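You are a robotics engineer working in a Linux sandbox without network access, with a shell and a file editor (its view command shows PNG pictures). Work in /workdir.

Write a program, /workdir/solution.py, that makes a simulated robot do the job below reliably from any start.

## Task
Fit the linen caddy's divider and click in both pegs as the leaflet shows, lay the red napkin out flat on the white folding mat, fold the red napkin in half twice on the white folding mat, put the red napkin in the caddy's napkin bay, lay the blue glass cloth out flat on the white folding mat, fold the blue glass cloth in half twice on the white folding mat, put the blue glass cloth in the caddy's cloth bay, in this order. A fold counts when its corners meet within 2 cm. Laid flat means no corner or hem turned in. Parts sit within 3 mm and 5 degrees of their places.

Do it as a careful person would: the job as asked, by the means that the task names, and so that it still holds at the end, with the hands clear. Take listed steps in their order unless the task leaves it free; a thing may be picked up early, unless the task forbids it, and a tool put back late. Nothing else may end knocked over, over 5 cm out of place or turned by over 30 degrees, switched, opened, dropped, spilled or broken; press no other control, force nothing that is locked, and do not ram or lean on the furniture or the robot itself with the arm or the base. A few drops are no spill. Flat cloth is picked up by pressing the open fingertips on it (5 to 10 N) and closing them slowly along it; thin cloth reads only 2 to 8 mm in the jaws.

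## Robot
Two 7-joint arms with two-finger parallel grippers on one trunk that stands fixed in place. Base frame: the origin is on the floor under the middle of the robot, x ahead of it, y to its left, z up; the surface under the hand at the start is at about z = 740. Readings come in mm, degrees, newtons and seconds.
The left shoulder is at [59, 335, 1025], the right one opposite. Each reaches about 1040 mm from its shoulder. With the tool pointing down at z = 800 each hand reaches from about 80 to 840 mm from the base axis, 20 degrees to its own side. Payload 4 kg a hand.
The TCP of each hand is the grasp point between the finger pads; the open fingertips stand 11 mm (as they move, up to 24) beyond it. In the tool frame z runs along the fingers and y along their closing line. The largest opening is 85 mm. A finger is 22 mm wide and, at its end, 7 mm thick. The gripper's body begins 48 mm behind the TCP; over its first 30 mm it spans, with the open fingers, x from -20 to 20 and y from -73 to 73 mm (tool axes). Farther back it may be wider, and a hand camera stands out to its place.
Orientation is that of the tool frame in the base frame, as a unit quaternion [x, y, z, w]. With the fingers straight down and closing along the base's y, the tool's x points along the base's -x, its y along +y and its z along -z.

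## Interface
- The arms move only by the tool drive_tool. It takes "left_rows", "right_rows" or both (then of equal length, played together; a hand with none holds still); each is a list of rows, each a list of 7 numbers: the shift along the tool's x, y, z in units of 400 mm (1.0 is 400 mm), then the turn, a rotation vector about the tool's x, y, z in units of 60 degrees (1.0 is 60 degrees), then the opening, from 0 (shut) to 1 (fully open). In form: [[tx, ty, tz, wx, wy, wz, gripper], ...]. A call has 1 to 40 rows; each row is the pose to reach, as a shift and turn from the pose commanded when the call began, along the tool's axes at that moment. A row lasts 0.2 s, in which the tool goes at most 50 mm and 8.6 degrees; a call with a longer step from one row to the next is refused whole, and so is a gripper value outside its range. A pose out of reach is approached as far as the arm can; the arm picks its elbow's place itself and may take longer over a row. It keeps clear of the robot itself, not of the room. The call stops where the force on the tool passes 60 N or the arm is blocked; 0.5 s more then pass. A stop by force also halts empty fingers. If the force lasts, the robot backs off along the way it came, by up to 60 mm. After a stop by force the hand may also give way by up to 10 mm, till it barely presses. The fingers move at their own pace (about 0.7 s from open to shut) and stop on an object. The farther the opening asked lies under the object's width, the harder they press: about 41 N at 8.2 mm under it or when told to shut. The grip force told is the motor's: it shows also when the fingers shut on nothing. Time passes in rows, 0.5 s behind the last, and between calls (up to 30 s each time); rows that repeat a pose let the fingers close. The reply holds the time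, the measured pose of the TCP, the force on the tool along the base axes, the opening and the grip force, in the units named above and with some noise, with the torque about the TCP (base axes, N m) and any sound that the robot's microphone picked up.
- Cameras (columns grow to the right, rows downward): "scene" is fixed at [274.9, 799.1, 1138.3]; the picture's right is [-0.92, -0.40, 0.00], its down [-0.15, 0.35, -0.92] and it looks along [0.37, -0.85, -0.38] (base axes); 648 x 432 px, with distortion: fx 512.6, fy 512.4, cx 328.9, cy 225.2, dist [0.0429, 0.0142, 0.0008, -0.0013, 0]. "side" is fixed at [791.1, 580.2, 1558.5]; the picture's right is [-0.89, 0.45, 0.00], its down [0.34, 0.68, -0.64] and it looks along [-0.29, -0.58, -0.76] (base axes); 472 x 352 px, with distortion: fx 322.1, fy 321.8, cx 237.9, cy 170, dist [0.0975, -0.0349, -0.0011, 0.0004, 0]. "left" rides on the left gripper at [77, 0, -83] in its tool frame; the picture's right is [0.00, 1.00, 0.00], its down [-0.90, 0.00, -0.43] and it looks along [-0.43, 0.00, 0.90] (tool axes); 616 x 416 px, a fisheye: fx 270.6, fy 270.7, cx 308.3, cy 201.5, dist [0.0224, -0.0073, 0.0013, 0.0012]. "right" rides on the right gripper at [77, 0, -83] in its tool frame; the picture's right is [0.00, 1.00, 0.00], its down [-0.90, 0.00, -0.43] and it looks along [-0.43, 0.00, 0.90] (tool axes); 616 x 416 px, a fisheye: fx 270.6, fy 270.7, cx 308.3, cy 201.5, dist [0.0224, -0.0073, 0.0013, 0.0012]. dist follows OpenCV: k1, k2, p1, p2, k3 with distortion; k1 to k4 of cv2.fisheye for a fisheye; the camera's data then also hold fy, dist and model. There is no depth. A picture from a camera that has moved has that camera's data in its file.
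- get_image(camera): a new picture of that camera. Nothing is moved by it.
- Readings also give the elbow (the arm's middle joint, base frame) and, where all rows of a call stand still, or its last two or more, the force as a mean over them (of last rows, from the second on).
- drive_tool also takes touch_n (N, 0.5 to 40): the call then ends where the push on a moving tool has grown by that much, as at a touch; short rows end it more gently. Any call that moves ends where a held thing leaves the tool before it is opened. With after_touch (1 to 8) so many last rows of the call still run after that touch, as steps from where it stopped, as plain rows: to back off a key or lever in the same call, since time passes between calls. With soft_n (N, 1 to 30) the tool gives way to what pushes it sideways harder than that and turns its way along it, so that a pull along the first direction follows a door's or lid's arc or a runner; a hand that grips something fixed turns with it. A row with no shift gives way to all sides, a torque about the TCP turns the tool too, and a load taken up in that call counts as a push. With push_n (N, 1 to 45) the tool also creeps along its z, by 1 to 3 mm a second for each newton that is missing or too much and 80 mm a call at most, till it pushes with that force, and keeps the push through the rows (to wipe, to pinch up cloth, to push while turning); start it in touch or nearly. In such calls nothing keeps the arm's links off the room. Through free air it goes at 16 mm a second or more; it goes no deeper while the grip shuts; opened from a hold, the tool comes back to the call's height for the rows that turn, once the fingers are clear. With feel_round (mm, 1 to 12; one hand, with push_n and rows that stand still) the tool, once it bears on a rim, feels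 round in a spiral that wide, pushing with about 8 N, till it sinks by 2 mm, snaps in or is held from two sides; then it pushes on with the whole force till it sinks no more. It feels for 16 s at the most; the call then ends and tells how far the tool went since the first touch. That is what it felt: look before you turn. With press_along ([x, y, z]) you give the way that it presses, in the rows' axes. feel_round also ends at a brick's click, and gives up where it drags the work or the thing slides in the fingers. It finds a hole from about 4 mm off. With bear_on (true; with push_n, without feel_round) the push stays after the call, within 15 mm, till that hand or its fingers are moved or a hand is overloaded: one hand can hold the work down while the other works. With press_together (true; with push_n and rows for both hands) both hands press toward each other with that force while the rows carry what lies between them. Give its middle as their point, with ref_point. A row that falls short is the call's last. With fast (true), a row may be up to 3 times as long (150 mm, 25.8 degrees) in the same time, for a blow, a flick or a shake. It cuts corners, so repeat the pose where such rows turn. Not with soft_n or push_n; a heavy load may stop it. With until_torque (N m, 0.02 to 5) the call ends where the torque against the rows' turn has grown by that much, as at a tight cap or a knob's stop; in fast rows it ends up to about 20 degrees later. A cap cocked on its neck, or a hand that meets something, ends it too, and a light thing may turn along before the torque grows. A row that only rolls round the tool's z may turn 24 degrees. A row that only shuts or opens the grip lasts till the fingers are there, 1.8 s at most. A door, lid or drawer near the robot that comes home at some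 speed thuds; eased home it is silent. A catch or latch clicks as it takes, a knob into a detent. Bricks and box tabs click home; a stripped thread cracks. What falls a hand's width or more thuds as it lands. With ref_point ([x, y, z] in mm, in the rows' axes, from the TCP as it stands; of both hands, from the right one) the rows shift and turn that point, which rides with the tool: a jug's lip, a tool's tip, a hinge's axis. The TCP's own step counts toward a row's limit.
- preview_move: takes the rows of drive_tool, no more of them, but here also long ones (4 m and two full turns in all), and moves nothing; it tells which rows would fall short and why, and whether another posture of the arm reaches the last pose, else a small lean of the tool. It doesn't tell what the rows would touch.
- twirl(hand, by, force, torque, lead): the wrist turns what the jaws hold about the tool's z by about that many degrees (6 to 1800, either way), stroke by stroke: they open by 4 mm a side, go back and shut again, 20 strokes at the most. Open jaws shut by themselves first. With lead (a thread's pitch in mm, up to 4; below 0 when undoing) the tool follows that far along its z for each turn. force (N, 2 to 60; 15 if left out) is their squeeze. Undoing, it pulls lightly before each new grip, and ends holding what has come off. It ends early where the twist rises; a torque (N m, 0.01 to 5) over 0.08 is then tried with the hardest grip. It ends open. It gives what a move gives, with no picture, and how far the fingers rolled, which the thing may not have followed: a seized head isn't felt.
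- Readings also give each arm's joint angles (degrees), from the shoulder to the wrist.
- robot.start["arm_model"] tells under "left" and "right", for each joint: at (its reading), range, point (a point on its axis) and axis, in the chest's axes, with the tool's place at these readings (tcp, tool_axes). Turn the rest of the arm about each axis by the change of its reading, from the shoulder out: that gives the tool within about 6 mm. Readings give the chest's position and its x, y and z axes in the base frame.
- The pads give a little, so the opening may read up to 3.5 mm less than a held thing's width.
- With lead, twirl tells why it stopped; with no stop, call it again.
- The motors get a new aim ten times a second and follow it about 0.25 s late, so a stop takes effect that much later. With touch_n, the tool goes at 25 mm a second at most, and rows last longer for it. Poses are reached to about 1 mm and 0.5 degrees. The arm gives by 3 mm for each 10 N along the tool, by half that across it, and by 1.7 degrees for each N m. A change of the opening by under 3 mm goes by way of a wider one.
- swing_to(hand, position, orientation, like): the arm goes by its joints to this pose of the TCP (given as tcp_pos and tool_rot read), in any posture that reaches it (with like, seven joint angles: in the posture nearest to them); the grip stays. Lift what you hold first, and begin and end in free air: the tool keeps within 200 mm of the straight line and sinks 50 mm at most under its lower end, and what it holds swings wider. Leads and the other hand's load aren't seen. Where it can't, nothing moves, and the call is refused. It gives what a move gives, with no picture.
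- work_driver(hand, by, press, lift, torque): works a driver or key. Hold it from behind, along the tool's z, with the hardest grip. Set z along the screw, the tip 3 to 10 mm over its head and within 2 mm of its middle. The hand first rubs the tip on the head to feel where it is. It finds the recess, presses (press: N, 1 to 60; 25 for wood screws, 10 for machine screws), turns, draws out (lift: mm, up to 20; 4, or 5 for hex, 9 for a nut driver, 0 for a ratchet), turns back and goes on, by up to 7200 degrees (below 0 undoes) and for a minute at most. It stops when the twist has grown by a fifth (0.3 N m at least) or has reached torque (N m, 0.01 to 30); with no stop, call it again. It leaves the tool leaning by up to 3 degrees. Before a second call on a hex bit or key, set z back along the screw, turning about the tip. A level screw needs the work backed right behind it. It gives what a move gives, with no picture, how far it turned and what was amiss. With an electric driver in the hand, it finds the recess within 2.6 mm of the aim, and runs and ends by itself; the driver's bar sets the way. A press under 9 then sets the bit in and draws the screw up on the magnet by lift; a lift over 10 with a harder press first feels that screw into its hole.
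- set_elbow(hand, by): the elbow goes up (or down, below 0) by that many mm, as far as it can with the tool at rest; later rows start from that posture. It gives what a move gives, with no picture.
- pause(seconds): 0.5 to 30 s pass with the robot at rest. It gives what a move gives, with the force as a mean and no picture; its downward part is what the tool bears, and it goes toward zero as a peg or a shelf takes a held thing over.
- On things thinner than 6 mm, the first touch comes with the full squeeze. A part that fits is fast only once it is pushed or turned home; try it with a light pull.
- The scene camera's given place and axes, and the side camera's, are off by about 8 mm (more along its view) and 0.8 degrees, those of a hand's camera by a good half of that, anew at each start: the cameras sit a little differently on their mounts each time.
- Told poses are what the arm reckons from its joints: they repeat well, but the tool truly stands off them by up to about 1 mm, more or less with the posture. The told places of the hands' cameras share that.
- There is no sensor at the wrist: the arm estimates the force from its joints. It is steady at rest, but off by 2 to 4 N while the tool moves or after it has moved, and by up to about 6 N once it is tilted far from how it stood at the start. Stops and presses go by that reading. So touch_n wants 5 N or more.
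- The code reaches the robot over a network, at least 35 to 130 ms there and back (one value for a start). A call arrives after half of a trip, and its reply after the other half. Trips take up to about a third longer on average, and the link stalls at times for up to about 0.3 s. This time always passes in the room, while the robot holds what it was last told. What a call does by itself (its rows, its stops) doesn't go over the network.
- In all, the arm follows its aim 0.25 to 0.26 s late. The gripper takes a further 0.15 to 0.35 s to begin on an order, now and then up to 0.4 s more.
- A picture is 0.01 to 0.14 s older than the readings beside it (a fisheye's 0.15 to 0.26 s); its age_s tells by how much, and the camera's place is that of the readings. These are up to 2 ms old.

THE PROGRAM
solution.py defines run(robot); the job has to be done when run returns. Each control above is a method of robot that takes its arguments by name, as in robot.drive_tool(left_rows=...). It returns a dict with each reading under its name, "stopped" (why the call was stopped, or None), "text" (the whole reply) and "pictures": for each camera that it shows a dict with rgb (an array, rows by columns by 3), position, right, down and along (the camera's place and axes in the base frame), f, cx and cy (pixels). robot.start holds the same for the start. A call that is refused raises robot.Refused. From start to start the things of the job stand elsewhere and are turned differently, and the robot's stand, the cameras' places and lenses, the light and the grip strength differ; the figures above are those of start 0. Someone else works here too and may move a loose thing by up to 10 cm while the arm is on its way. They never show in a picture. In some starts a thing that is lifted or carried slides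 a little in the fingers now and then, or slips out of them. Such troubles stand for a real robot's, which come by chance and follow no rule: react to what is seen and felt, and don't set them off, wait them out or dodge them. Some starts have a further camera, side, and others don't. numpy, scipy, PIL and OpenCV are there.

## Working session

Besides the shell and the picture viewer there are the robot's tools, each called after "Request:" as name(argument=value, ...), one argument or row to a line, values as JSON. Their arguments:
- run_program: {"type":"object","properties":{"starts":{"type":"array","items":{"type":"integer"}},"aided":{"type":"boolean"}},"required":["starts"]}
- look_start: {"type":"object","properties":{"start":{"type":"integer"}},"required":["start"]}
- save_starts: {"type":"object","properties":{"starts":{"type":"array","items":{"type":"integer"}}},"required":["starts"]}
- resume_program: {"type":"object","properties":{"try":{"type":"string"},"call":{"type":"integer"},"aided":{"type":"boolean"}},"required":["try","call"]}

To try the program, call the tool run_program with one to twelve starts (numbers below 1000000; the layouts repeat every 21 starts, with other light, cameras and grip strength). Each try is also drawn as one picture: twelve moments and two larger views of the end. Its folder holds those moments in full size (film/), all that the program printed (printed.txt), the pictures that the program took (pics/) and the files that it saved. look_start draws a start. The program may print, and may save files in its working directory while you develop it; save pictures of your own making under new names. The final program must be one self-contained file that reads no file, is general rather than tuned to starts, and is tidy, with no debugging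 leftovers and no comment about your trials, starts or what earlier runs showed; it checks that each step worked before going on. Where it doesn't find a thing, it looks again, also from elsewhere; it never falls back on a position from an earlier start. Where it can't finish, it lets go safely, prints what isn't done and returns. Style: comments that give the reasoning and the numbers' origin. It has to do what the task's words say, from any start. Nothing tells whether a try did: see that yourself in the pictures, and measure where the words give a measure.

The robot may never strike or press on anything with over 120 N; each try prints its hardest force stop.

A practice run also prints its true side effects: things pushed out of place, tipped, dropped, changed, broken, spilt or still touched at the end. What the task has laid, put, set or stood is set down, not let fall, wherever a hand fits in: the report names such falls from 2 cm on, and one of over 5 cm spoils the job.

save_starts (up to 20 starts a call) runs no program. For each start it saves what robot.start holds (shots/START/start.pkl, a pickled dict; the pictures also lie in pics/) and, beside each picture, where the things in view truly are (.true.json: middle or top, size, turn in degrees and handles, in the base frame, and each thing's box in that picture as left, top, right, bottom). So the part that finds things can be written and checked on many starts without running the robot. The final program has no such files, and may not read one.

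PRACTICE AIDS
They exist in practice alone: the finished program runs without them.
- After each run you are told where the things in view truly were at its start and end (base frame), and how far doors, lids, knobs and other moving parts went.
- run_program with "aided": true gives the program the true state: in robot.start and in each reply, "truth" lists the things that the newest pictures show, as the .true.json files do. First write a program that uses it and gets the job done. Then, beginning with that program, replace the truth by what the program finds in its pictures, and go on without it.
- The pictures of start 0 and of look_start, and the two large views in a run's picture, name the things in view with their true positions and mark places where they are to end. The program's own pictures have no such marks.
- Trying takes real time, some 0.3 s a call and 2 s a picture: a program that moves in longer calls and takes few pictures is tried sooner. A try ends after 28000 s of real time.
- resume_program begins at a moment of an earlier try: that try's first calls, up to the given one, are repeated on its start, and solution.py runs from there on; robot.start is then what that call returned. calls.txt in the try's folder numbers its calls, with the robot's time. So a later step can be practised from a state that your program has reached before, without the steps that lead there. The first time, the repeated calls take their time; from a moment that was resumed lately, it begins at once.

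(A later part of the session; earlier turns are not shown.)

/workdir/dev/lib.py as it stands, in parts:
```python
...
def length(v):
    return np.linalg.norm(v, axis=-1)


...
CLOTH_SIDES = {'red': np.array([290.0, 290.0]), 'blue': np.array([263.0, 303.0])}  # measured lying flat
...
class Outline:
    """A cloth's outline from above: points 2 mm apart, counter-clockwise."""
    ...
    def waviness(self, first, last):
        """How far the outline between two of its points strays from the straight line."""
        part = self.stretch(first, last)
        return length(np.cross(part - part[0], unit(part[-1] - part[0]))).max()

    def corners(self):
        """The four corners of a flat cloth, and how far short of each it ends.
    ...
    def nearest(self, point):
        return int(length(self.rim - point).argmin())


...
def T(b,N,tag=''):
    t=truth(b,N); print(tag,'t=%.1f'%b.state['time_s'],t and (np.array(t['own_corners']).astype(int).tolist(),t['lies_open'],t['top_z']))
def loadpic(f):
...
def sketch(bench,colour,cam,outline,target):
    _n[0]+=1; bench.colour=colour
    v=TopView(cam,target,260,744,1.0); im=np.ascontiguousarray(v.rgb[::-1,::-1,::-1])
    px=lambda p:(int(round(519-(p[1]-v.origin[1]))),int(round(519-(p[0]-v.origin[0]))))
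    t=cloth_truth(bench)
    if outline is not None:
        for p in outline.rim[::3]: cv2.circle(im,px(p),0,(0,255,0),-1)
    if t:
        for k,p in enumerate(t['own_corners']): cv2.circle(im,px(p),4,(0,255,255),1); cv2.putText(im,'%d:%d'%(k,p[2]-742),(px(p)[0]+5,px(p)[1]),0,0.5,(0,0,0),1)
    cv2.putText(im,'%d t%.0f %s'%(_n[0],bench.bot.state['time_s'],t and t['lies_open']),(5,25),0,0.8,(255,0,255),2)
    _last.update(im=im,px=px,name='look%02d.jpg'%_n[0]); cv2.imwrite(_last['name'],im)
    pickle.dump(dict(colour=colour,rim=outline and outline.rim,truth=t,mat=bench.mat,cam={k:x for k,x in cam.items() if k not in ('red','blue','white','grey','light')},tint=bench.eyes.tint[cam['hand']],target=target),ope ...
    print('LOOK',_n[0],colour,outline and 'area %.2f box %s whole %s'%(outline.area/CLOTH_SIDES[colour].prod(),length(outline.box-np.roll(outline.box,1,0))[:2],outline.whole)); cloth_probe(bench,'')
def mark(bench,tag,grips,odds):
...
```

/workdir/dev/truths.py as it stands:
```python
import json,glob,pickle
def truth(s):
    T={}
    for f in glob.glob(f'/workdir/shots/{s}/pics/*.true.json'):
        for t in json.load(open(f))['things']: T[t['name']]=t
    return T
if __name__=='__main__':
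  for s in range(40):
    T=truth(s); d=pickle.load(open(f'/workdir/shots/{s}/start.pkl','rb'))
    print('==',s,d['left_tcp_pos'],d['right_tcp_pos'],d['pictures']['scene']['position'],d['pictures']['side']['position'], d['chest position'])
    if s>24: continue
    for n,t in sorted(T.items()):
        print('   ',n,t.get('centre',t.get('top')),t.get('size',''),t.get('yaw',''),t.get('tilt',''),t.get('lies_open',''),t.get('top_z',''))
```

View /workdir/view/a.png

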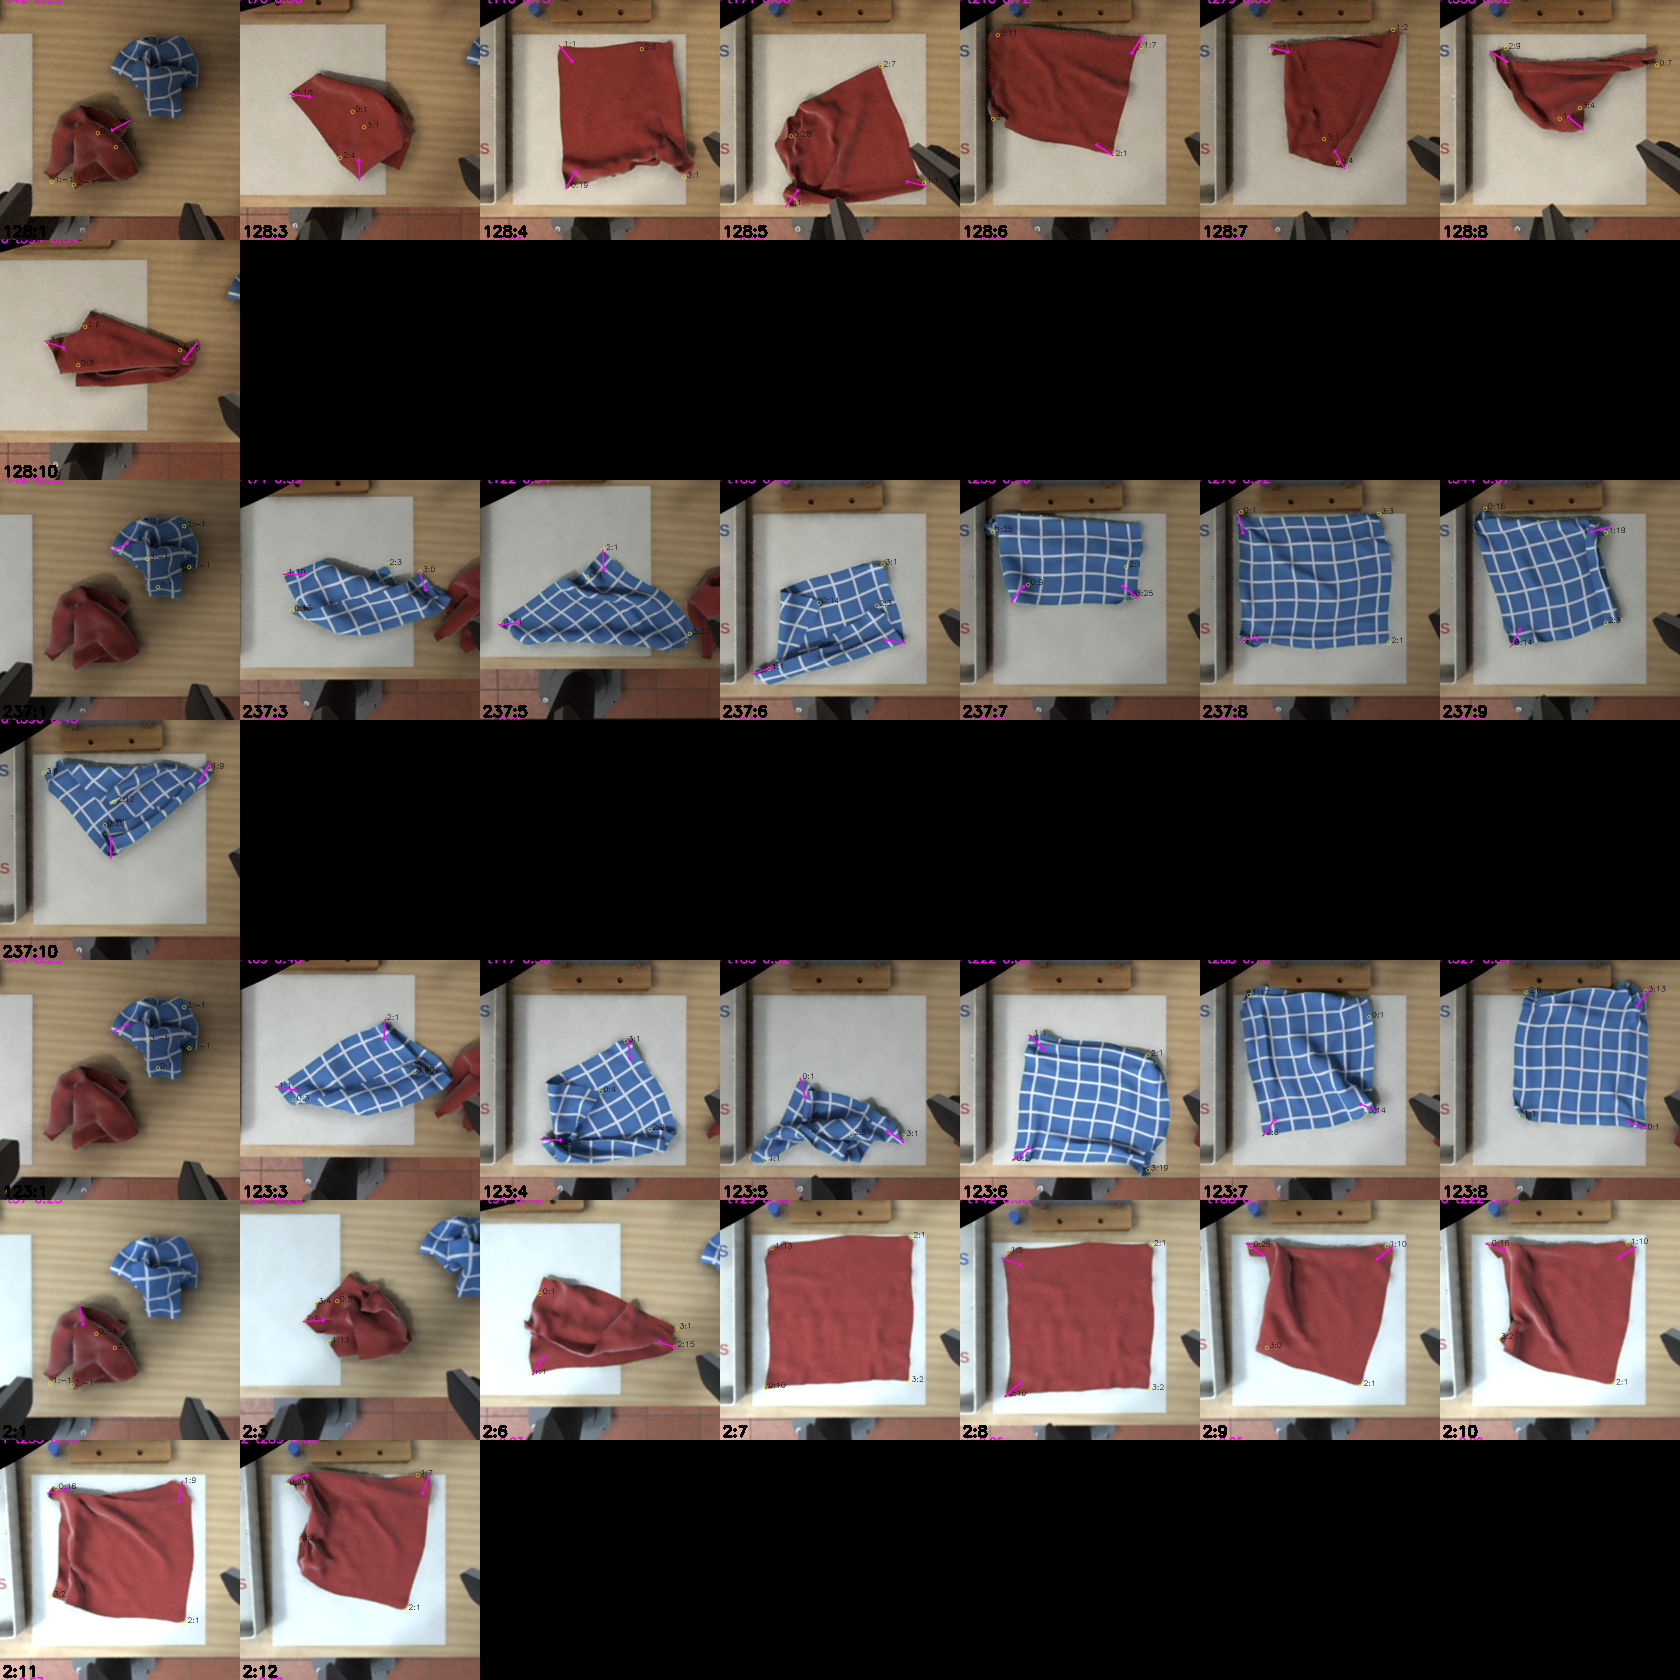

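```bash
cd /workdir; for r in 034_start128 034_start83 034_start29 034_start55 034_start90 034_start237 034_start123; do echo == $r; grep  'MOVE\|  q\|hanging\|SHORT' runs/$r/log.txt | sed 's/^ [0-9:. -]*TRUTH/ /; s/\[\[.*\]\] open/open/' | cut -c1-150 | awk '/MOVE/{n++} {print}' | sed -n '1,24p' ; done 2>&1 | head -120
```

```text
== 034_start128
   q hover {'l': [-14, 18, 17, 103, -9, 50, 15], 'r': [-9, 37, 1, 107, -4, 39, 41]}
 MOVE drag [0.8] [(3, 56)]
 MOVE pair 0.58 [0.95, 0.6] [(1, 3), (2, 55)]
   q hover {'l': [37, 51, 1, 74, -4, 53, -27], 'r': [33, 32, -5, 120, 21, 33, -143]}
  hanging span 191 t=86 open 0.11 top 338 d [284, 149, 278, 228, 299, 369]
   q  {'l': [21, 67, 20, 52, -47, 78, -130], 'r': [9, 70, 12, 45, -32, 88, -131]}
 MOVE pair 0.95 [0.95, 0.95] [(0, 3), (1, 2)]
   q hover {'l': [30, 38, -21, 108, 24, 35, 54], 'r': [34, 67, 3, 37, -3, 79, -83]}
  hanging span 246 t=139 open 0.13 top 340 d [250, 261, 241, 190, 349, 311]
   q  {'l': [176, -47, 133, 118, 48, 34, -118], 'r': [-22, 45, -21, 131, -69, 23, 35]}
 MOVE pair 0.72 [0.43, 0.95] [(0, 0), (1, 6)]
   q hover {'l': [49, 32, -2, 118, 20, 30, -121], 'r': [25, 29, 6, 124, -16, 29, -20]}
  hanging span 250 t=188 open 0.09 top 342 d [280, 239, 270, 169, 347, 334]
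   q  {'l': [21, 71, 14, 38, -24, 89, -144], 'r': [15, 67, 30, 56, -48, 86, -119]}
 MOVE pair 0.56 [0.95, 0.8] [(2, 3), (1, 18)]
   q hover {'l': [24, 54, -48, 89, 55, 56, 121], 'r': [14, 54, 0, 67, -5, 58, 47]}
  hanging span 219 t=240 open 0.1 top 338 d [285, 210, 215, 143, 344, 242]
   q  {'l': [174, -70, 141, 55, 9, 69, -153], 'r': [15, 71, 30, 45, -47, 92, -125]}
 MOVE pair 0.75 [0.95, 0.91] [(2, 5), (0, 13)]
   q hover {'l': [20, 59, -11, 58, 7, 64, -14], 'r': [48, 41, -8, 103, 38, 50, 37]}
  hanging span 300 t=303 open 0.14 top 350 d [251, 218, 187, 164, 314, 102]
   q  {'l': [21, 69, 9, 43, -18, 89, -146], 'r': [-16, 56, -14, 86, 148, -50, 70]}
 MOVE pair 0.43 [0.8, 0.84] [(2, 29), (3, 42)]
   q hover {'l': [15, 56, -14, 65, 11, 61, 3], 'r': [34, 41, -11, 100, 37, 40, 68]}
== 034_start83
   q hover {'l': [-15, 18, 16, 102, -9, 50, 15], 'r': [-22, 52, 17, 74, -19, 56, -1]}
 MOVE drag [0.76] [(1, 9)]
 MOVE pair 0.81 [0.95, 0.67] [(3, 59), (1, 27)]
   q hover {'l': [55, 46, 12, 86, -11, 46, -93], 'r': [-8, 32, -3, 118, -2, 28, -30]}
  hanging span 271 t=87 open 0.18 top 345 d [41, 292, 86, 248, 252, 284]
   q  {'l': [30, 59, 24, 73, -58, 61, -121], 'r': [1, 66, 16, 54, -30, 87, -117]}
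 MOVE pair 0.72 [0.95, 0.11] [(3, 112), (0, 44)]
   q hover {'l': [30, 62, -1, 48, -2, 70, 18], 'r': [10, 53, 19, 72, -19, 61, -110]}
  hanging span 308 t=132 open 0.11 top 347 d [170, 279, 112, 266, 363, 227]
   q  {'l': [85, 45, 33, 121, 49, 4, 18], 'r': [-50, 44, -33, 134, -51, 9, 33]}
 MOVE pair 0.86 [0.77, 0.95] [(2, 1), (1, 2)]
   q hover {'l': [47, 50, 24, 79, -26, 56, 15], 'r': [-12, 48, -30, 90, 25, 51, 20]}
  hanging span 284 t=176 open 0.06 top 344 d [241, 300, 259, 285, 425, 340]
   q  {'l': [84, 43, 33, 125, 8, -1, 62], 'r': [-28, 45, -43, 120, 39, 38, 94]}
 MOVE pair 0.92 [0.89, 0.95] [(3, 2), (0, 5)]
   q hover {'l': [46, 65, 40, 49, -39, 77, 49], 'r': [-15, 53, -31, 78, 26, 58, 20]}
 MOVE pair 0.68 [0.95, 0.09] [(2, 2), (3, 26)]
   q hover {'l': [64, 38, 22, 107, -23, 36, 104], 'r': [22, 56, -22, 68, 26, 61, -71]}
  hanging span 225 t=258 open 0.14 top 340 d [224, 214, 256, 276, 362, 317]
   q  {'l': [30, 40, -2, 124, -96, 23, 20], 'r': [-49, 49, -39, 132, -20, 14, -1]}
 MOVE pair 0.90 [0.95, 0.95] [(0, 4), (3, 7)]
   q hover {'l': [39, 73, 2, 25, -16, 73, 48], 'r': [-19, 35, -37, 124, 28, 38, -28]}
  hanging span 296 t=304 open 0.07 top 340 d [245, 255, 251, 311, 387, 363]
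   q  {'l': [19, 58, 3, 72, -39, 53, 49], 'r': [-8, 69, -6, 47, -9, 89, 53]}
== 034_start29
   q hover {'l': [-13, 18, 19, 103, -10, 50, 16], 'r': [-19, 49, 15, 79, -18, 53, -4]}
 MOVE drag [0.77] [(1, 13)]
 MOVE pair 0.77 [0.95, 0.6] [(3, 76), (1, 22)]
   q hover {'l': [53, 42, 13, 96, -12, 41, -88], 'r': [-3, 34, -4, 115, -5, 33, -40]}
  hanging span 269 t=86 open 0.15 top 347 d [44, 271, 92, 267, 244, 282]
   q  {'l': [32, 70, 28, 42, -34, 87, -145], 'r': [4, 63, 14, 60, -34, 81, -118]}
 MOVE pair 0.69 [0.95, 0.8] [(2, 2), (0, 6)]
   q hover {'l': [44, 47, 12, 83, -12, 48, -86], 'r': [4, 47, 1, 82, -4, 49, -29]}
  hanging span 280 t=125 open 0.2 top 342 d [9, 291, 111, 264, 282, 273]
   q  {'l': [31, 69, 25, 43, -31, 86, -146], 'r': [5, 66, 18, 54, -34, 87, -119]}
 MOVE pair 0.85 [0.91, 0.8] [(2, 6), (0, 3)]
   q hover {'l': [24, 58, -8, 58, 4, 64, 9], 'r': [16, 53, 21, 73, -20, 61, -112]}
  hanging span 276 t=163 open 0.17 top 349 d [11, 302, 229, 279, 291, 285]
   q  {'l': [73, 40, 20, 125, 67, 12, 8], 'r': [-32, 43, -22, 134, -73, 18, 46]}
 MOVE pair 0.73 [0.87, 0.95] [(3, 14), (0, 0)]
   q hover {'l': [51, 63, 38, 55, -35, 74, -87], 'r': [2, 30, -8, 123, -8, 30, -43]}
  hanging span 263 t=202 open 0.1 top 343 d [223, 299, 240, 292, 392, 358]
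   q  {'l': [80, 44, 37, 116, -22, 21, -79], 'r': [0, 36, -14, 123, 0, 24, 124]}
 MOVE pair 0.91 [0.87, 0.95] [(3, 10), (2, 2)]
   q hover {'l': [39, 34, -1, 113, 0, 30, 100], 'r': [36, 68, 9, 34, -8, 80, -82]}
  hanging span 240 t=250 open 0.14 top 346 d [122, 278, 262, 211, 276, 301]
   q  {'l': [21, 41, -1, 133, -112, 31, 48], 'r': [-26, 43, -16, 135, -74, 24, 46]}
 MOVE pair 0.69 [0.8, 0.95] [(0, 9), (2, 28)]
   q hover {'l': [52, 50, 36, 84, -34, 59, -105], 'r': [13, 30, -6, 122, -4, 28, -48]}
== 034_start55
   q hover {'l': [-13, 18, 18, 103, -9, 50, 15], 'r': [-20, 35, 6, 111, -10, 37, 61]}
 MOVE drag [0.8] [(3, 55)]
 MOVE pair 0.56 [0.95, 0.49] [(1, 1), (2, 75)]
   q hover {'l': [44, 65, -1, 41, -5, 80, -22], 'r': [16, 29, -14, 127, 30, 31, -162]}
  hanging span 158 t=87 open 0.1 top 338 d [268, 108, 273, 230, 255, 359]
   q  {'l': [29, 65, 13, 57, -44, 69, -140], 'r': [6, 66, 12, 54, -24, 89, -125]}
 MOVE pair 0.87 [0.95, 0.8] [(1, 2), (0, 3)]
   q hover {'l': [32, 60, -13, 54, 8, 63, 7], 'r': [30, 35, -24, 117, 27, 38, -17]}
  hanging span 269 t=129 open 0.07 top 337 d [289, 281, 287, 285, 427, 379]
   q  {'l': [30, 73, 14, 34, -26, 93, -154], 'r': [156, -70, 133, 62, 25, 82, 32]}
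SHORT [('left hand out of reach, approached as far as the arm can', 'row 3 (row 3: joint 6 at its end (1 is at the shoulder); short by 20.0 mm and 0.0
   q hover {'l': [38, 53, -43, 87, 45, 57, 86], 'r': [24, 44, 4, 90, -4, 46, -19]}
 MOVE fold 1 [] [(2, 133), (1, 120)]
  hanging t=187 open 0.09 top 179 d [31, 268, 27, 281, 289, 262]
   q hover {'l': [10, 41, -42, 130, -58, -7, -67], 'r': [44, 29, -4, 126, 19, 31, -157]}
 MOVE fold 2 [] [(2, 14), (2, 116)]
   q hover {'l': [32, 55, -27, 72, 28, 57, 33], 'r': [-36, 19, -12, 102, 4, 50, 3]}
 MOVE stow [] [(3, 53)]
== 034_start90
   q hover {'l': [-13, 18, 19, 103, -9, 50, 16], 'r': [-9, 36, 0, 108, -5, 38, 38]}
 MOVE drag [0.8] [(3, 53)]
 MOVE pair 0.60 [0.95, 0.8] [(1, 2), (3, 86)]
   q hover {'l': [36, 54, 1, 67, -4, 59, -13], 'r': [27, 31, -2, 122, 26, 32, -136]}
  hanging span 325 t=95 open 0.22 top 341 d [263, 273, 140, 244, 206, 380]
   q  {'l': [26, 66, 24, 52, -33, 84, -137], 'r': [5, 67, 10, 50, -22, 90, -127]}
 MOVE pair 0.90 [0.84, 0.95] [(1, 4), (0, 3)]
   q hover {'l': [21, 56, -9, 64, 5, 61, 6], 'r': [47, 35, 4, 110, 1, 34, -152]}
  hanging span 279 t=158 open 0.08 top 345 d [287, 278, 258, 281, 416, 362]
   q  {'l': [21, 70, 15, 40, -25, 88, -143], 'r': [-7, 70, -29, 49, 5, 82, -144]}
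 MOVE pair 0.72 [0.38, 0.95] [(3, 10), (0, 4)]
   q hover {'l': [47, 53, -25, 76, 27, 58, -38], 'r': [-13, 64, -59, 75, 53, 66, -9]}
  hanging span 271 t=227 open 0.06 top 349 d [260, 277, 298, 292, 401, 395]
   q  {'l': [6, 68, -35, 52, 22, 76, 15], 'r': [-5, 70, -24, 49, 0, 82, -143]}
 MOVE pair 0.92 [0.95, 0.95] [(2, 4), (1, 11)]
   q hover {'l': [42, 34, -18, 119, 36, 34, -137], 'r': [-20, 37, -42, 128, 18, 30, -73]}
  hanging span 259 t=286 open 0.06 top 351 d [256, 245, 265, 290, 390, 354]
   q  {'l': [16, 70, -3, 40, -9, 86, -149], 'r': [-12, 61, -21, 72, -15, 58, -130]}
== 034_start237
   q hover {'l': [-14, 18, 17, 103, -9, 50, 16], 'r': [-4, 46, 1, 87, 3, 46, 29]}
 MOVE drag [0.8] [(3, 73)]
 MOVE pair 0.63 [0.95, 0.77] [(1, 0), (3, 3)]
   q hover {'l': [34, 45, 3, 87, -7, 47, -26], 'r': [12, 39, -2, 101, 2, 43, -85]}
  hanging span 393 t=100 open 0.24 top 349 d [238, 271, 231, 253, 61, 395]
   q  {'l': [51, 44, 33, 108, -42, 46, -36], 'r': [-51, 46, -38, 135, -45, 4, 26]}
```

```bash
cd /workdir; for r in 018 019 020 021 022; do echo == $r; cut -c1-170 runs/${r}_start2/log.txt | grep -v ' q \[' | head -24; done; cat dev/e19.py | head -70
```

```text
== 018
 t=114.5 ([[647, 106, 752], [637, -159, 753], [334, -166, 753], [345, 96, 750]], 0.98, 755.0)
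right slack 102.54292392328111
left slack 105.28845427546742
 t=124.1 ([[646, 106, 753], [618, -141, 760], [347, -153, 761], [344, 93, 749]], 0.88, 762.0)
over t=128.0 ([[646, 108, 747], [623, 65, 764], [360, 84, 771], [344, 93, 749]], 0.45, 771.0)
released t=130.1 ([[647, 108, 747], [624, 39, 759], [348, 100, 745], [343, 94, 750]], 0.47, 765.0)
LOOKa t=133.4 ([[647, 108, 747], [624, 39, 759], [348, 100, 745], [343, 94, 750]], 0.47, 765.0)
{'name': 'blue glass cloth', 'centre': [486.0, 38.0, 747.0], 'corners': [[336.0, 90.0, 743.0], [329.0, -24.0, 746.0], [638.0, -18.0, 753.0], [647.0, 108.0, 747.0]], 'top_
45.89122438430786
== 019
 t=114.5 ([[647, 106, 752], [637, -159, 753], [334, -166, 753], [345, 96, 750]], 0.98, 755.0)
right slack 102.54292392328111
left slack 105.28845427546742
 t=123.6 ([[647, 106, 753], [622, -135, 771], [355, -131, 781], [344, 96, 749]], 0.89, 781.0)
over t=127.7 ([[647, 107, 747], [628, 72, 772], [362, 92, 753], [345, 96, 749]], 0.49, 772.0)
open t=130.7 ([[645, 118, 747], [631, 90, 770], [361, 102, 745], [344, 106, 749]], 0.51, 770.0)
SHORT ['row 1 (row 1: joint 4 at its end (1 is at the shoulder); short by 13.0 mm and 0.0 degrees)']
wiped t=131.4 ([[645, 118, 747], [630, 90, 770], [360, 113, 745], [345, 118, 749]], 0.51, 770.0)
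LOOKa t=135.8 ([[646, 117, 747], [635, 98, 753], [357, 116, 745], [346, 120, 749]], 0.51, 760.0)
left slack 95.3327730406154
right slack 77.13414824157144
 t=148.2 ([[626, 106, 754], [611, 89, 765], [357, 116, 745], [346, 120, 749]], 0.47, 765.0)
over t=152.6 ([[370, 130, 763], [361, 108, 771], [345, 115, 745], [346, 120, 749]], 0.27, 771.0)
open t=156.4 ([[347, 125, 754], [346, 105, 767], [343, 115, 745], [346, 120, 749]], 0.27, 767.0)
wiped t=160.4 ([[346, 127, 747], [333, 107, 749], [341, 115, 745], [345, 120, 749]], 0.27, 766.0)
LOOKa t=166.2 ([[346, 127, 747], [333, 107, 749], [341, 115, 745], [345, 120, 749]], 0.27, 766.0)
{'name': 'blue glass cloth', 'centre': [408.0, 50.0, 748.0], 'corners': [[322.0, -10.0, 755.0], [475.0, -23.0, 754.0], [491.0, 114.0, 747.0], [346.0, 127.0, 747.0]], 'top
107.09523510932922
== 020
left slack 107.51201236121938
 t=177.3 ([[347, 130, 746], [333, 107, 749], [341, 116, 745], [347, 122, 749]], 0.24, 770.0)
hang t=180.3 ([[408, 129, 821], [399, 98, 802], [421, 104, 805], [417, 104, 798]], 0.09, 953.0)
above t=183.7 ([[711, 291, 824], [683, 311, 807], [692, 290, 809], [696, 290, 804]], 0.09, 959.0)
down t=187.5 ([[719, 318, 745], [680, 312, 745], [696, 298, 745], [692, 294, 745]], 0.23, 788.0)
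open t=189.4 ([[718, 318, 745], [680, 312, 745], [696, 298, 745], [692, 294, 745]], 0.24, 789.0)
end t=192.8 ([[719, 309, 746], [680, 312, 745], [696, 298, 745], [692, 294, 745]], 0.24, 790.0)
{'name': 'blue glass cloth', 'centre': [635.0, 255.0, 753.0], 'corners': [[569.0, 187.0, 756.0], [692.0, 176.0, 752.0], [719.0, 309.0, 746.0], [570.0, 319.0, 746.0]], 'to
65.73161268234253
== 021
left slack 30.10294991547692
 t=178.3 ([[357, 105, 756], [341, 93, 759], [355, 105, 757], [361, 106, 755]], 0.24, 770.0)
hang t=181.3 ([[344, 57, 936], [331, 42, 941], [339, 56, 941], [361, 69, 930]], 0.11, 961.0)
above t=184.3 ([[575, 228, 941], [563, 213, 945], [570, 226, 945], [593, 240, 935]], 0.1, 966.0)
down t=188.3 ([[576, 299, 757], [562, 289, 770], [571, 301, 762], [591, 299, 754]], 0.18, 782.0)
open t=190.1 ([[574, 317, 750], [558, 299, 760], [569, 309, 750], [592, 302, 753]], 0.18, 787.0)
end t=193.9 ([[572, 319, 745], [558, 303, 758], [569, 311, 745], [592, 303, 753]], 0.19, 783.0)
{'name': 'blue glass cloth', 'centre': [625.0, 259.0, 759.0], 'corners': [[558.0, 303.0, 758.0], [556.0, 205.0, 754.0], [695.0, 212.0, 745.0], [664.0, 334.0, 772.0]], 'to
69.38331365585327
== 022
left slack -5.407680530855588
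right slack -16.246533325701165
 t=174.7 ([[382, 122, 775], [370, 99, 751], [368, 107, 750], [366, 109, 755]], 0.23, 775.0)
73.2740152657731
hang t=177.7 ([[403, 123, 955], [397, 99, 932], [396, 108, 926], [392, 112, 930]], 0.07, 955.0)
above t=181.2 ([[678, 326, 953], [677, 302, 930], [678, 311, 924], [673, 315, 927]], 0.08, 953.0)
down t=185.0 ([[596, 325, 787], [596, 301, 764], [597, 310, 758], [594, 316, 760]], 0.21, 787.0)
open t=187.2 ([[577, 327, 777], [579, 302, 760], [579, 312, 759], [582, 318, 761]], 0.23, 779.0)
end t=192.5 ([[553, 329, 759], [561, 304, 746], [563, 313, 747], [565, 319, 753]], 0.25, 770.0)
{'name': 'blue glass cloth', 'centre': [628.0, 264.0, 752.0], 'corners': [[553.0, 329.0, 759.0], [572.0, 184.0, 766.0], [708.0, 204.0, 755.0], [698.0, 341.0, 757.0]], 'to
77.40141892433167
def run(robot):
    b=Robot(robot); t0=time.time()
    b.swing('left',np.array([480,230,1050.]),tool(0,15)); b.swing('right',np.array([480,-200,1050.]),tool(0,15))
    b.picture('left'); b.picture('right')
    m=np.array(truth(b,'white folding mat')['top']); d=np.array(truth(b,'caddy divider')['centre'])
    pegs=[np.array(truth(b,n+' marker peg')['centre']) for n in ('red','blue')]
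    h='right'
    b.go({h:[(at(d+[-60,0,0],900),tool(0,35),None)]}); b.go({h:[(at(d+[-70,0,0],815),tool(0,50),None)]},rest=2); b.picture(h)
    b.go({h:[(at(d+[-70,0,0],900),tool(0,40),None),(at(d+[-20,-100,0],880),tool(60,40),None)]},rest=2); b.picture(h)
    for p in pegs:
        b.go({h:[(at(p+[-20,0,0],900),tool(0,35),None),(at(p+[-20,0,0],830 if p[0]>m[0]+170 else 790),tool(0,35),None)]},rest=2); b.picture(h)
        b.move(h,at(b.place(h),900))
    b.move(h,[480,-250,1000],tool(0,15))
    h='left'
    for p,R in ((m+[39,288,150],tool(0,12)),(m+[39,370,85],tool(0,12)),(m+[39,210,85],tool(0,12)),(m+[137,420,85],tool(0,12)),(m+[-59,420,85],tool(0,12)),(m+[39,330,85],tool(90,40))):
        b.move(h,p,R,rest=2); b.picture(h)
    print(time.time()-t0, b.state['time_s'])
```

```bash
cd /workdir; cat dev/t5.py; cat dev/fake.py; cat src/40_find.py | sed -n 1,110p
```

```text
from fake import *
import time,glob
Api.preview_move=lambda s,**k:{'text':'every row is in reach'}
Api.swing_to=lambda s,**k:dict(s.st,stopped=None)
Api.get_image=lambda s,camera:dict(s.st,pictures={camera:None})
lib.mark=lambda b,tag,g,o: None
lib.joints=lambda *a:None
lib.Robot.wound=lambda s,h:False
lib.stretch=lambda bench,longest:272
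for start in map(int,sys.argv[1:]):
    b,api=fake(start); print('==',start,b.mat); x,y,_=np.eye(3)
    def attempt(f):
        home(b); t=time.time()
        try: r=f()
        except Setback as e: print('SETBACK',e); r=None
        print('   worst',np.round(api.worst),'cpu %.1f'%(time.time()-t)); return r
    d=pickle.load(open('/workdir/runs/029_start5/look04.pkl','rb')); o=Outline(d['rim']-d['mat']+b.mat,True)
    attempt(lambda:spread_once(b,o,CLOTH_SIDES['red'],None,[]))
    cr=attempt(lambda:first_fold(b,rect(b,-145,145,-150,140),x))
    c=np.clip(-b.mat[1],-50,40)
    fo=attempt(lambda:second_fold(b,rect(b,-145,145,c-72,c+72),cr))
    for v in ('side','corner','spine'):
        lib.P['stow']=v
        for col in ('red','blue'): attempt(lambda:stow(b,col,rect(b,*sorted((0,145*np.sign(fo[0]))),c-72,c+72),fo,cr))
"""A kinematic stand-in for the robot: checks that the planning code runs, and the poses' slack."""
import sys,pickle; sys.path.insert(0,'/workdir/dev')
import numpy as np, lib
from lib import *
from truths import truth as true_things
print=lib.print=lib._print
VERB=[True]
class Api:
    Refused=KeyError
    def __init__(s,start):
        s.start=pickle.load(open('/workdir/shots/%d/start.pkl'%start,'rb')); s.st=dict(s.start); s.worst=(1e9,1e9); s.bot=None
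    def drive_tool(s,left_rows=None,right_rows=None,**k):
        P={}
        for h,rows in (('left',left_rows),('right',right_rows)):
            p,R=np.array(s.st[h+'_tcp_pos']),Rotation.from_quat(s.st[h+'_tool_rot']).as_matrix()
            if rows is None: P[h]=[(p,R)]*40; continue
            P[h]=[(p+R@np.array(r[:3])*400,R@Rotation.from_rotvec(np.radians(np.array(r[3:6])*60)).as_matrix()) for r in rows]
            s.st[h+'_tcp_pos']=P[h][-1][0].tolist(); s.st[h+'_tool_rot']=Rotation.from_matrix(P[h][-1][1]).as_quat().tolist(); s.st[h+'_opening']=max(rows[-1][6]*85,2)
        sl=min(s.bot.arm[h].slack(*q) for h in P for q in P[h]); g=min(s.bot.gap(a,b) for a,b in zip(P['left'],P['right']))
        if sl<-10 and VERB[0]:
            import traceback
            h,k=min(((h,k) for h in P for k in range(len(P[h]))),key=lambda a:s.bot.arm[a[0]].slack(*P[a[0]][a[1]]))
            y,l=yaw_and_lean(P[h][k][1]); print('   slack',round(sl),h,k,len(P[h]),P[h][k][0].round(),round(y),l[:2].round(),[f.name+':%d'%f.lineno for f in traceback.extract_stack()[-5:-2]],s.bot.arm[h].posture(*P[h][k]).round())
        s.worst=(min(s.worst[0],sl),min(s.worst[1],g)); s.st['time_s']+=0.5+0.2*len(left_rows or right_rows)
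        return dict(s.st,stopped=None)
def fake(start):
    api=Api(start); b=Bench(api); api.bot=b.bot; t=true_things(start)
    b.mat=np.array(t['white folding mat']['top']); b.mat_axes=np.eye(3)
    b.caddy=Caddy(b.mat+[-61,399.2,38],b.mat+[139,399.2,38]); h=b.mat+[207,0,0]
    b.holder=[(h-[0,75,0],h+[0,75,0],35,HOLDER_TOP)]; b.colour='red'
    home(b); return b,api
def home(b):
    api=b.bot.api
    for h,pose in (('left',b.bot.parked('left')),('right',b.bot.viewing('right',b.mat,330))):
        api.st[h+'_tcp_pos']=pose[0].tolist(); api.st[h+'_tool_rot']=Rotation.from_matrix(pose[1]).as_quat().tolist()
    b.bot.state.update(api.st); api.worst=(1e9,1e9)
def rect(b,x0,x1,y0,y1):
    c=[b.on_mat(*p,744) for p in ((x0,y0),(x1,y0),(x1,y1),(x0,y1))]
    return Outline(np.concatenate([np.linspace(c[k-1],c[k],100,endpoint=False) for k in range(4)]),True)


# ---------------------------------------------------------------- finding rigid things
# A pose is (x, y, z, yaw, pitch, roll). All sizes were measured on the things themselves.

MAT_TOP = TABLE + 2
MAT_HALF = np.array([172.0, 175.0])
CADDY_FLOOR, CADDY_RIM = TABLE + 4, TABLE + 40
SOCKET_ALONG, SOCKET_ASIDE = 100.0, 110.7  # from the middle of the divider's slot
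BAY_ALONG = 98.0
HOLDER_TOP = TABLE + 14
DIVIDER_OUTLINE = [(-94, -25), (94, -25), (94, 11), (30, 25), (-30, 25), (-94, 11)]
PEG_CIRCLES = np.array([(14, 11), (9, 11), (-6, 9), (-14, 4)], float)  # height and radius: cap, body, stem
PEG_LYING = 82.0  # on the rims of its cap and body a peg lies 8 degrees off level


def pose_axes(poses):
    return Rotation.from_euler('ZYX', np.asarray(poses)[..., 3:], degrees=True).as_matrix()


def slab(outline, thickness, spacing):
    """A flat shape in its x-z plane, as a function from eye points to its silhouette and outward ways."""
    corners = np.insert(np.array(outline, float), 1, 0, axis=1)
    edges = np.roll(corners, -1, 0) - corners
    counts = np.ceil(np.linalg.norm(edges, axis=1) / spacing).astype(int)
    points = np.concatenate([c + e * (np.arange(n)[:, None] + 0.5) / n for c, e, n in zip(corners, edges, counts)])
    along = np.repeat(unit(edges), counts, 0)
    normal = np.array([0.0, 1.0, 0.0])

    def silhouette(eyes):
        outward = unit(np.cross(along, eyes[:, None] - points)) * -np.sign(eyes[:, None, 1:2])
        return points + np.sign(outward[..., 1:2]) * normal * thickness / 2, outward
    return silhouette


def peg_silhouette(eyes):
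    """Like a slab's function: the peg's outermost point for each of 20 ways across the line of sight."""
    side = unit(np.cross(eyes, UP + 1e-6))[:, None]
    angles = (np.arange(20)[:, None] + 0.5) * np.pi / 10
    outward = np.cos(angles) * side + np.sin(angles) * np.cross(unit(eyes)[:, None], side)
    level = outward * [1, 1, 0]
    circle = PEG_CIRCLES[(np.stack([outward[..., 2], np.linalg.norm(level, axis=2)], -1) @ PEG_CIRCLES.T).argmax(2)]
    return circle[..., :1] * UP + circle[..., 1:] * unit(level), outward


MAT_SHAPE = slab(MAT_HALF * [(-1, -1), (1, -1), (1, 1), (-1, 1)], 0, 30)
DIVIDER_SHAPE = slab(DIVIDER_OUTLINE, 4, 12)


def contrast(shape, pictures, colour, poses, gap):
    """For each pose, how much more of a colour lies `gap` mm inside the silhouette than outside it."""
    poses = np.atleast_2d(poses)
    axes, steps = pose_axes(poses), []
    for cam in pictures:
        points, outward = shape(np.einsum('hij,hi->hj', axes, cam['position'] - poses[:, :3]))
        inner, outer = (shown(cam, colour, poses[:, None, :3] + (points + s * outward) @ axes.transpose(0, 2, 1))
                        for s in (-gap, gap))
        steps.append(inner - outer)
    steps = np.concatenate(steps, 1)
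    # A silhouette that is mostly hidden or out of view must not pass as a good one.
    return np.nansum(steps, 1) / np.maximum(np.isfinite(steps).sum(1), 0.7 * steps.shape[1] / len(pictures) ** 0.5)


def fitted(shape, pictures, colour, seeds, spread, keep=1):
    """The pose of best contrast and that contrast, by an ever narrower random search from the best seeds."""
    seeds, rng, fits = np.array(seeds, float), np.random.default_rng(0), []
    scores = np.concatenate([contrast(shape, pictures, colour, part, 6)
                             for part in np.array_split(seeds, len(seeds) // 4000 + 1)])
    for pose in seeds[np.argsort(-scores)[:keep]]:
        width = np.array(spread, float)
        for gap in np.geomspace(6, 1.5, 12):
            trials = pose + width * rng.standard_normal((160, 6))
            best = trials[np.argsort(-contrast(shape, pictures, colour, trials, gap))[:16]]
            pose, width = best.mean(0), 0.65 * best.std(0) + 0.35 * width
        fits.append((pose, contrast(shape, pictures, colour, pose, 2.5)[0]))
    return max(fits, key=lambda fit: fit[1])


def find_mat(pictures):
    seeds = grid(np.arange(300, 760, 10), np.arange(-350, 200, 10), MAT_TOP, np.arange(-24, 25, 6), 0, 90)
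    pose, score = fitted(MAT_SHAPE, pictures, 'white', seeds, (6, 6, 0, 3, 0, 0), keep=3)
    print('mat', pose.round(1), round(score, 2))  #DEV
    return pose if score > 0.3 else None


def spots(cam, colour, centre, half, z, radius, hollow):
    """Places where a round patch of a colour (`hollow`: one with a dark hole) shows on a level, best first."""
    places = TopView(cam, centre, half, z, 1.0).grid
    values, light = np.nan_to_num(shown(cam, colour, places)), np.nan_to_num(shown(cam, 'light', places))

    def ring(image, inner, outer):
        distance = np.hypot(*np.indices((51, 51)) - 25)
        weights = (np.clip(outer - distance + 0.5, 0, 1) - np.clip(inner - distance + 0.5, 0, 1) * (inner > 0)).astype(np.float32)
        return cv2.filter2D(image, -1, weights / weights.sum())
    if hollow:
        score = ring(values, radius + 2, radius + 5) ** 2 * (1 - ring(light, 0, radius) / (ring(light, radius, radius + 4) + 0.01))
    else:
        score = ring(values, 0, radius) - ring(values, radius + 8, radius + 14)
    found = []
    for row, column in np.argwhere((score == ndimage.maximum_filter(score, 21)) & (score > 0.2))[:200]:
        weights = np.clip(score - 0.8 * score[row, column], 0, None)[max(row - 5, 0):row + 6, max(column - 5, 0):column + 6]
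        near = places[max(row - 5, 0):row + 6, max(column - 5, 0):column + 6]
        found.append((float(score[row, column]), np.tensordot(weights / weights.sum(), near, 2)))
    return sorted(found, key=lambda spot: -spot[0])[:12]


class Caddy:
    """The caddy's frame, from its red and blue socket. x runs from red to blue, y toward the sockets."""

    def __init__(self, red, blue):
```

```bash
cd /workdir; cat > dev/t7.py <<'E'
import sys,glob,pickle; sys.path.insert(0,'/workdir/dev')
import numpy as np, lib
from lib import *
print=lib._print
seen=set(); ims=[]
for f in sorted(sum((glob.glob('/workdir/runs/%s*/look*.pkl'%r) for r in sys.argv[1:]),[])):
    d=pickle.load(open(f,'rb')); t=d['truth']
    if not t or d['rim'] is None or not 0.88<=t['lies_open']: continue
    T=np.array(t['own_corners']); key=(f.split('/')[-2],tuple((T//4).ravel()))
    log=open(f[:f.rindex('/')]+'/log.txt').read(); n=int(f[-6:-4])
    if ('LOOK %d '%n) in log and 'whole False' in log.split('LOOK %d '%n)[1].split('\n')[0]: continue
    o=Outline(d['rim'],True); size=CLOTH_SIDES[d['colour']]; c,g=o.corners(); ends=[o.nearest(p) for p in c]
    waves=np.array([o.waviness(ends[k-1],ends[k]) for k in range(4)]); sides=length(c-np.roll(c,1,0))
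    short=min((np.tile(w,2)-sides for w in (size,size[::-1])),key=lambda s:np.abs(s).sum())
    j=[int(length((T-p)[:,:2]).argmin()) for p in c]; miss=[int(length((T[k]-p)[:2])) for k,p in zip(j,c)]
    print(f.split('/')[-2][4:].replace('start',''),n,d['colour'][0],t['lies_open'],'area %.2f'%(o.area/size.prod()),'gap',g.round().astype(int),'true',miss,'z',(T[j,2]-742).astype(int),'wave',waves.round().astype(int),'short',short.round().astype(int),'top',int(t['top_z']-742))
E
python3 dev/t7.py 033 034
```

```text
2 7 r 0.96 area 0.98 gap [ 2  1  3 13] true [4, 6, 2, 19] z [10  2  1 13] wave [ 8  5  7 16] short [ 5  9  8 -8] top 13
2 8 r 0.98 area 1.00 gap [ 2  1  3 12] true [4, 6, 1, 10] z [10  2  1  5] wave [ 9  4  8 14] short [-1  8  7 -8] top 10
23 7 b 0.97 area 1.01 gap [ 1  2 12  1] true [7, 8, 23, 3] z [18  1 11  4] wave [ 9 11  7 17] short [  2  -9   6 -10] top 18
23 8 b 0.99 area 1.02 gap [1 3 8 1] true [6, 8, 16, 3] z [18  1 20  4] wave [ 8 11  6 15] short [  3  -9   5 -13] top 20
24 6 b 0.97 area 1.02 gap [13  2 24  1] true [29, 5, 36, 1] z [13 13 18  1] wave [15  8 15 18] short [  5 -10  -4  -9] top 18
24 7 b 0.99 area 1.04 gap [2 2 2 1] true [9, 5, 4, 2] z [18 13 16  1] wave [10 11 10 10] short [  2 -13  -3 -14] top 18
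150 7 b 1.0 area 0.91 gap [ 1  1 80  2] true [2, 3, 10, 5] z [ 8 -1 -1  8] wave [ 7  6 31 11] short [ -9   1 -19   4] top 8
150 8 b 0.98 area 0.90 gap [15  4 80  1] true [18, 1, 5, 3] z [1 1 0 8] wave [15  8 35 10] short [ -3   7 -13   2] top 17
176 8 r 0.97 area 0.99 gap [24  3 12  9] true [45, 2, 11, 13] z [ 1  1  1 13] wave [19 23 17 10] short [4 2 6 5] top 23
176 10 r 0.95 area 0.99 gap [ 1 13 11 26] true [2, 11, 14, 55] z [ 1  1 13  1] wave [22 16 11 20] short [-2  8  8  2] top 13
176 11 r 0.98 area 1.01 gap [ 2  2 20  9] true [3, 2, 23, 11] z [ 1  1  0 13] wave [ 4 12 17 12] short [-4 -1 -1  1] top 13
176 12 r 0.97 area 1.00 gap [ 2  5  1 13] true [3, 9, 7, 14] z [14 13  4 12] wave [18 13  6  9] short [ 1 -3  0  6] top 14
202 9 b 0.91 area 0.73 gap [11 27  3  2] true [14, 68, 21, 8] z [21 -1  1 13] wave [14  9 45  9] short [-10  70  33  26] top 21
202 11 b 0.9 area 0.95 gap [ 0 18  4  3] true [8, 31, 3, 4] z [21  6 -1 12] wave [10  8 13 12] short [ 4  7 -3  8] top 29
202 12 b 0.99 area 0.86 gap [ 4  3 13  3] true [34, 59, 24, 7] z [9 1 1 6] wave [13 12 10 10] short [37 13 46  0] top 12
230 5 r 0.94 area 0.95 gap [ 3  6  0 16] true [22, 15, 7, 14] z [ 3 18  1  5] wave [23 16  7 11] short [27 17  0  8] top 29
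230 10 r 0.92 area 0.94 gap [14  4 18  3] true [37, 5, 16, 7] z [5 1 5 9] wave [12 14 10 24] short [42 -8  2  1] top 19
230 11 r 0.89 area 0.90 gap [22  2 16  5] true [26, 4, 30, 6] z [17  1  0  6] wave [13 16 14 18] short [15 21  1 25] top 17
237 8 b 0.92 area 0.97 gap [1 1 7 1] true [6, 2, 5, 13] z [1 1 3 1] wave [ 4 15 21  5] short [17 10 -1 20] top 20
29 7 b 0.92 area 0.96 gap [2 9 1 8] true [30, 14, 3, 16] z [ 1 16 11 22] wave [11 15 13 14] short [17 20 -7 -9] top 22
3 9 r 0.89 area 0.91 gap [17  4  2  1] true [25, 14, 5, 8] z [ 1 11  1  1] wave [ 9 25  8 12] short [22 -3  8 27] top 24
3 10 r 0.94 area 0.97 gap [ 3 19  1  3] true [14, 40, 8, 12] z [ 1  8 21 10] wave [13 25 13  5] short [12  2  6 25] top 21
55 6 r 0.99 area 1.01 gap [1 3 2 4] true [2, 1, 9, 8] z [ 9 17  1 14] wave [11 14  9  9] short [-5  0  1  1] top 17
83 8 b 0.96 area 1.00 gap [4 7 1 5] true [6, 20, 5, 11] z [ 8 14  5  1] wave [18  9 11  5] short [ 0  3 -6  8] top 17
83 9 b 0.96 area 1.00 gap [ 4  8  2 10] true [5, 21, 6, 21] z [ 8 14  0  1] wave [20  9 10  8] short [ 1  3 -6  7] top 16
83 13 b 0.98 area 1.01 gap [ 2  6 12  3] true [2, 7, 20, 7] z [1 7 8 4] wave [10 12 15 10] short [ 1  3 -6 -3] top 11
90 7 r 0.97 area 1.00 gap [ 0  1 14  3] true [9, 8, 13, 6] z [24  3 10  8] wave [15  5  9 15] short [14  1  1 -4] top 24
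90 8 r 0.98 area 1.00 gap [ 1  2 16  3] true [10, 8, 14, 6] z [25  3  9  8] wave [16  5  9 13] short [13  3  0 -5] top 25
90 9 r 0.98 area 0.99 gap [ 3  1 18  3] true [13, 8, 15, 6] z [27  3  7  8] wave [15  6 11 15] short [13  1  0 -5] top 27
90 10 r 0.99 area 1.00 gap [15  3  4  1] true [15, 2, 3, 6] z [1 1 1 1] wave [16  8  4 12] short [ 1  3 -6  0] top 9
90 12 r 0.96 area 0.96 gap [4 3 3 1] true [14, 3, 3, 6] z [-1 -1  1 -1] wave [ 3  5  5 17] short [19 11 -3  1] top 23
```

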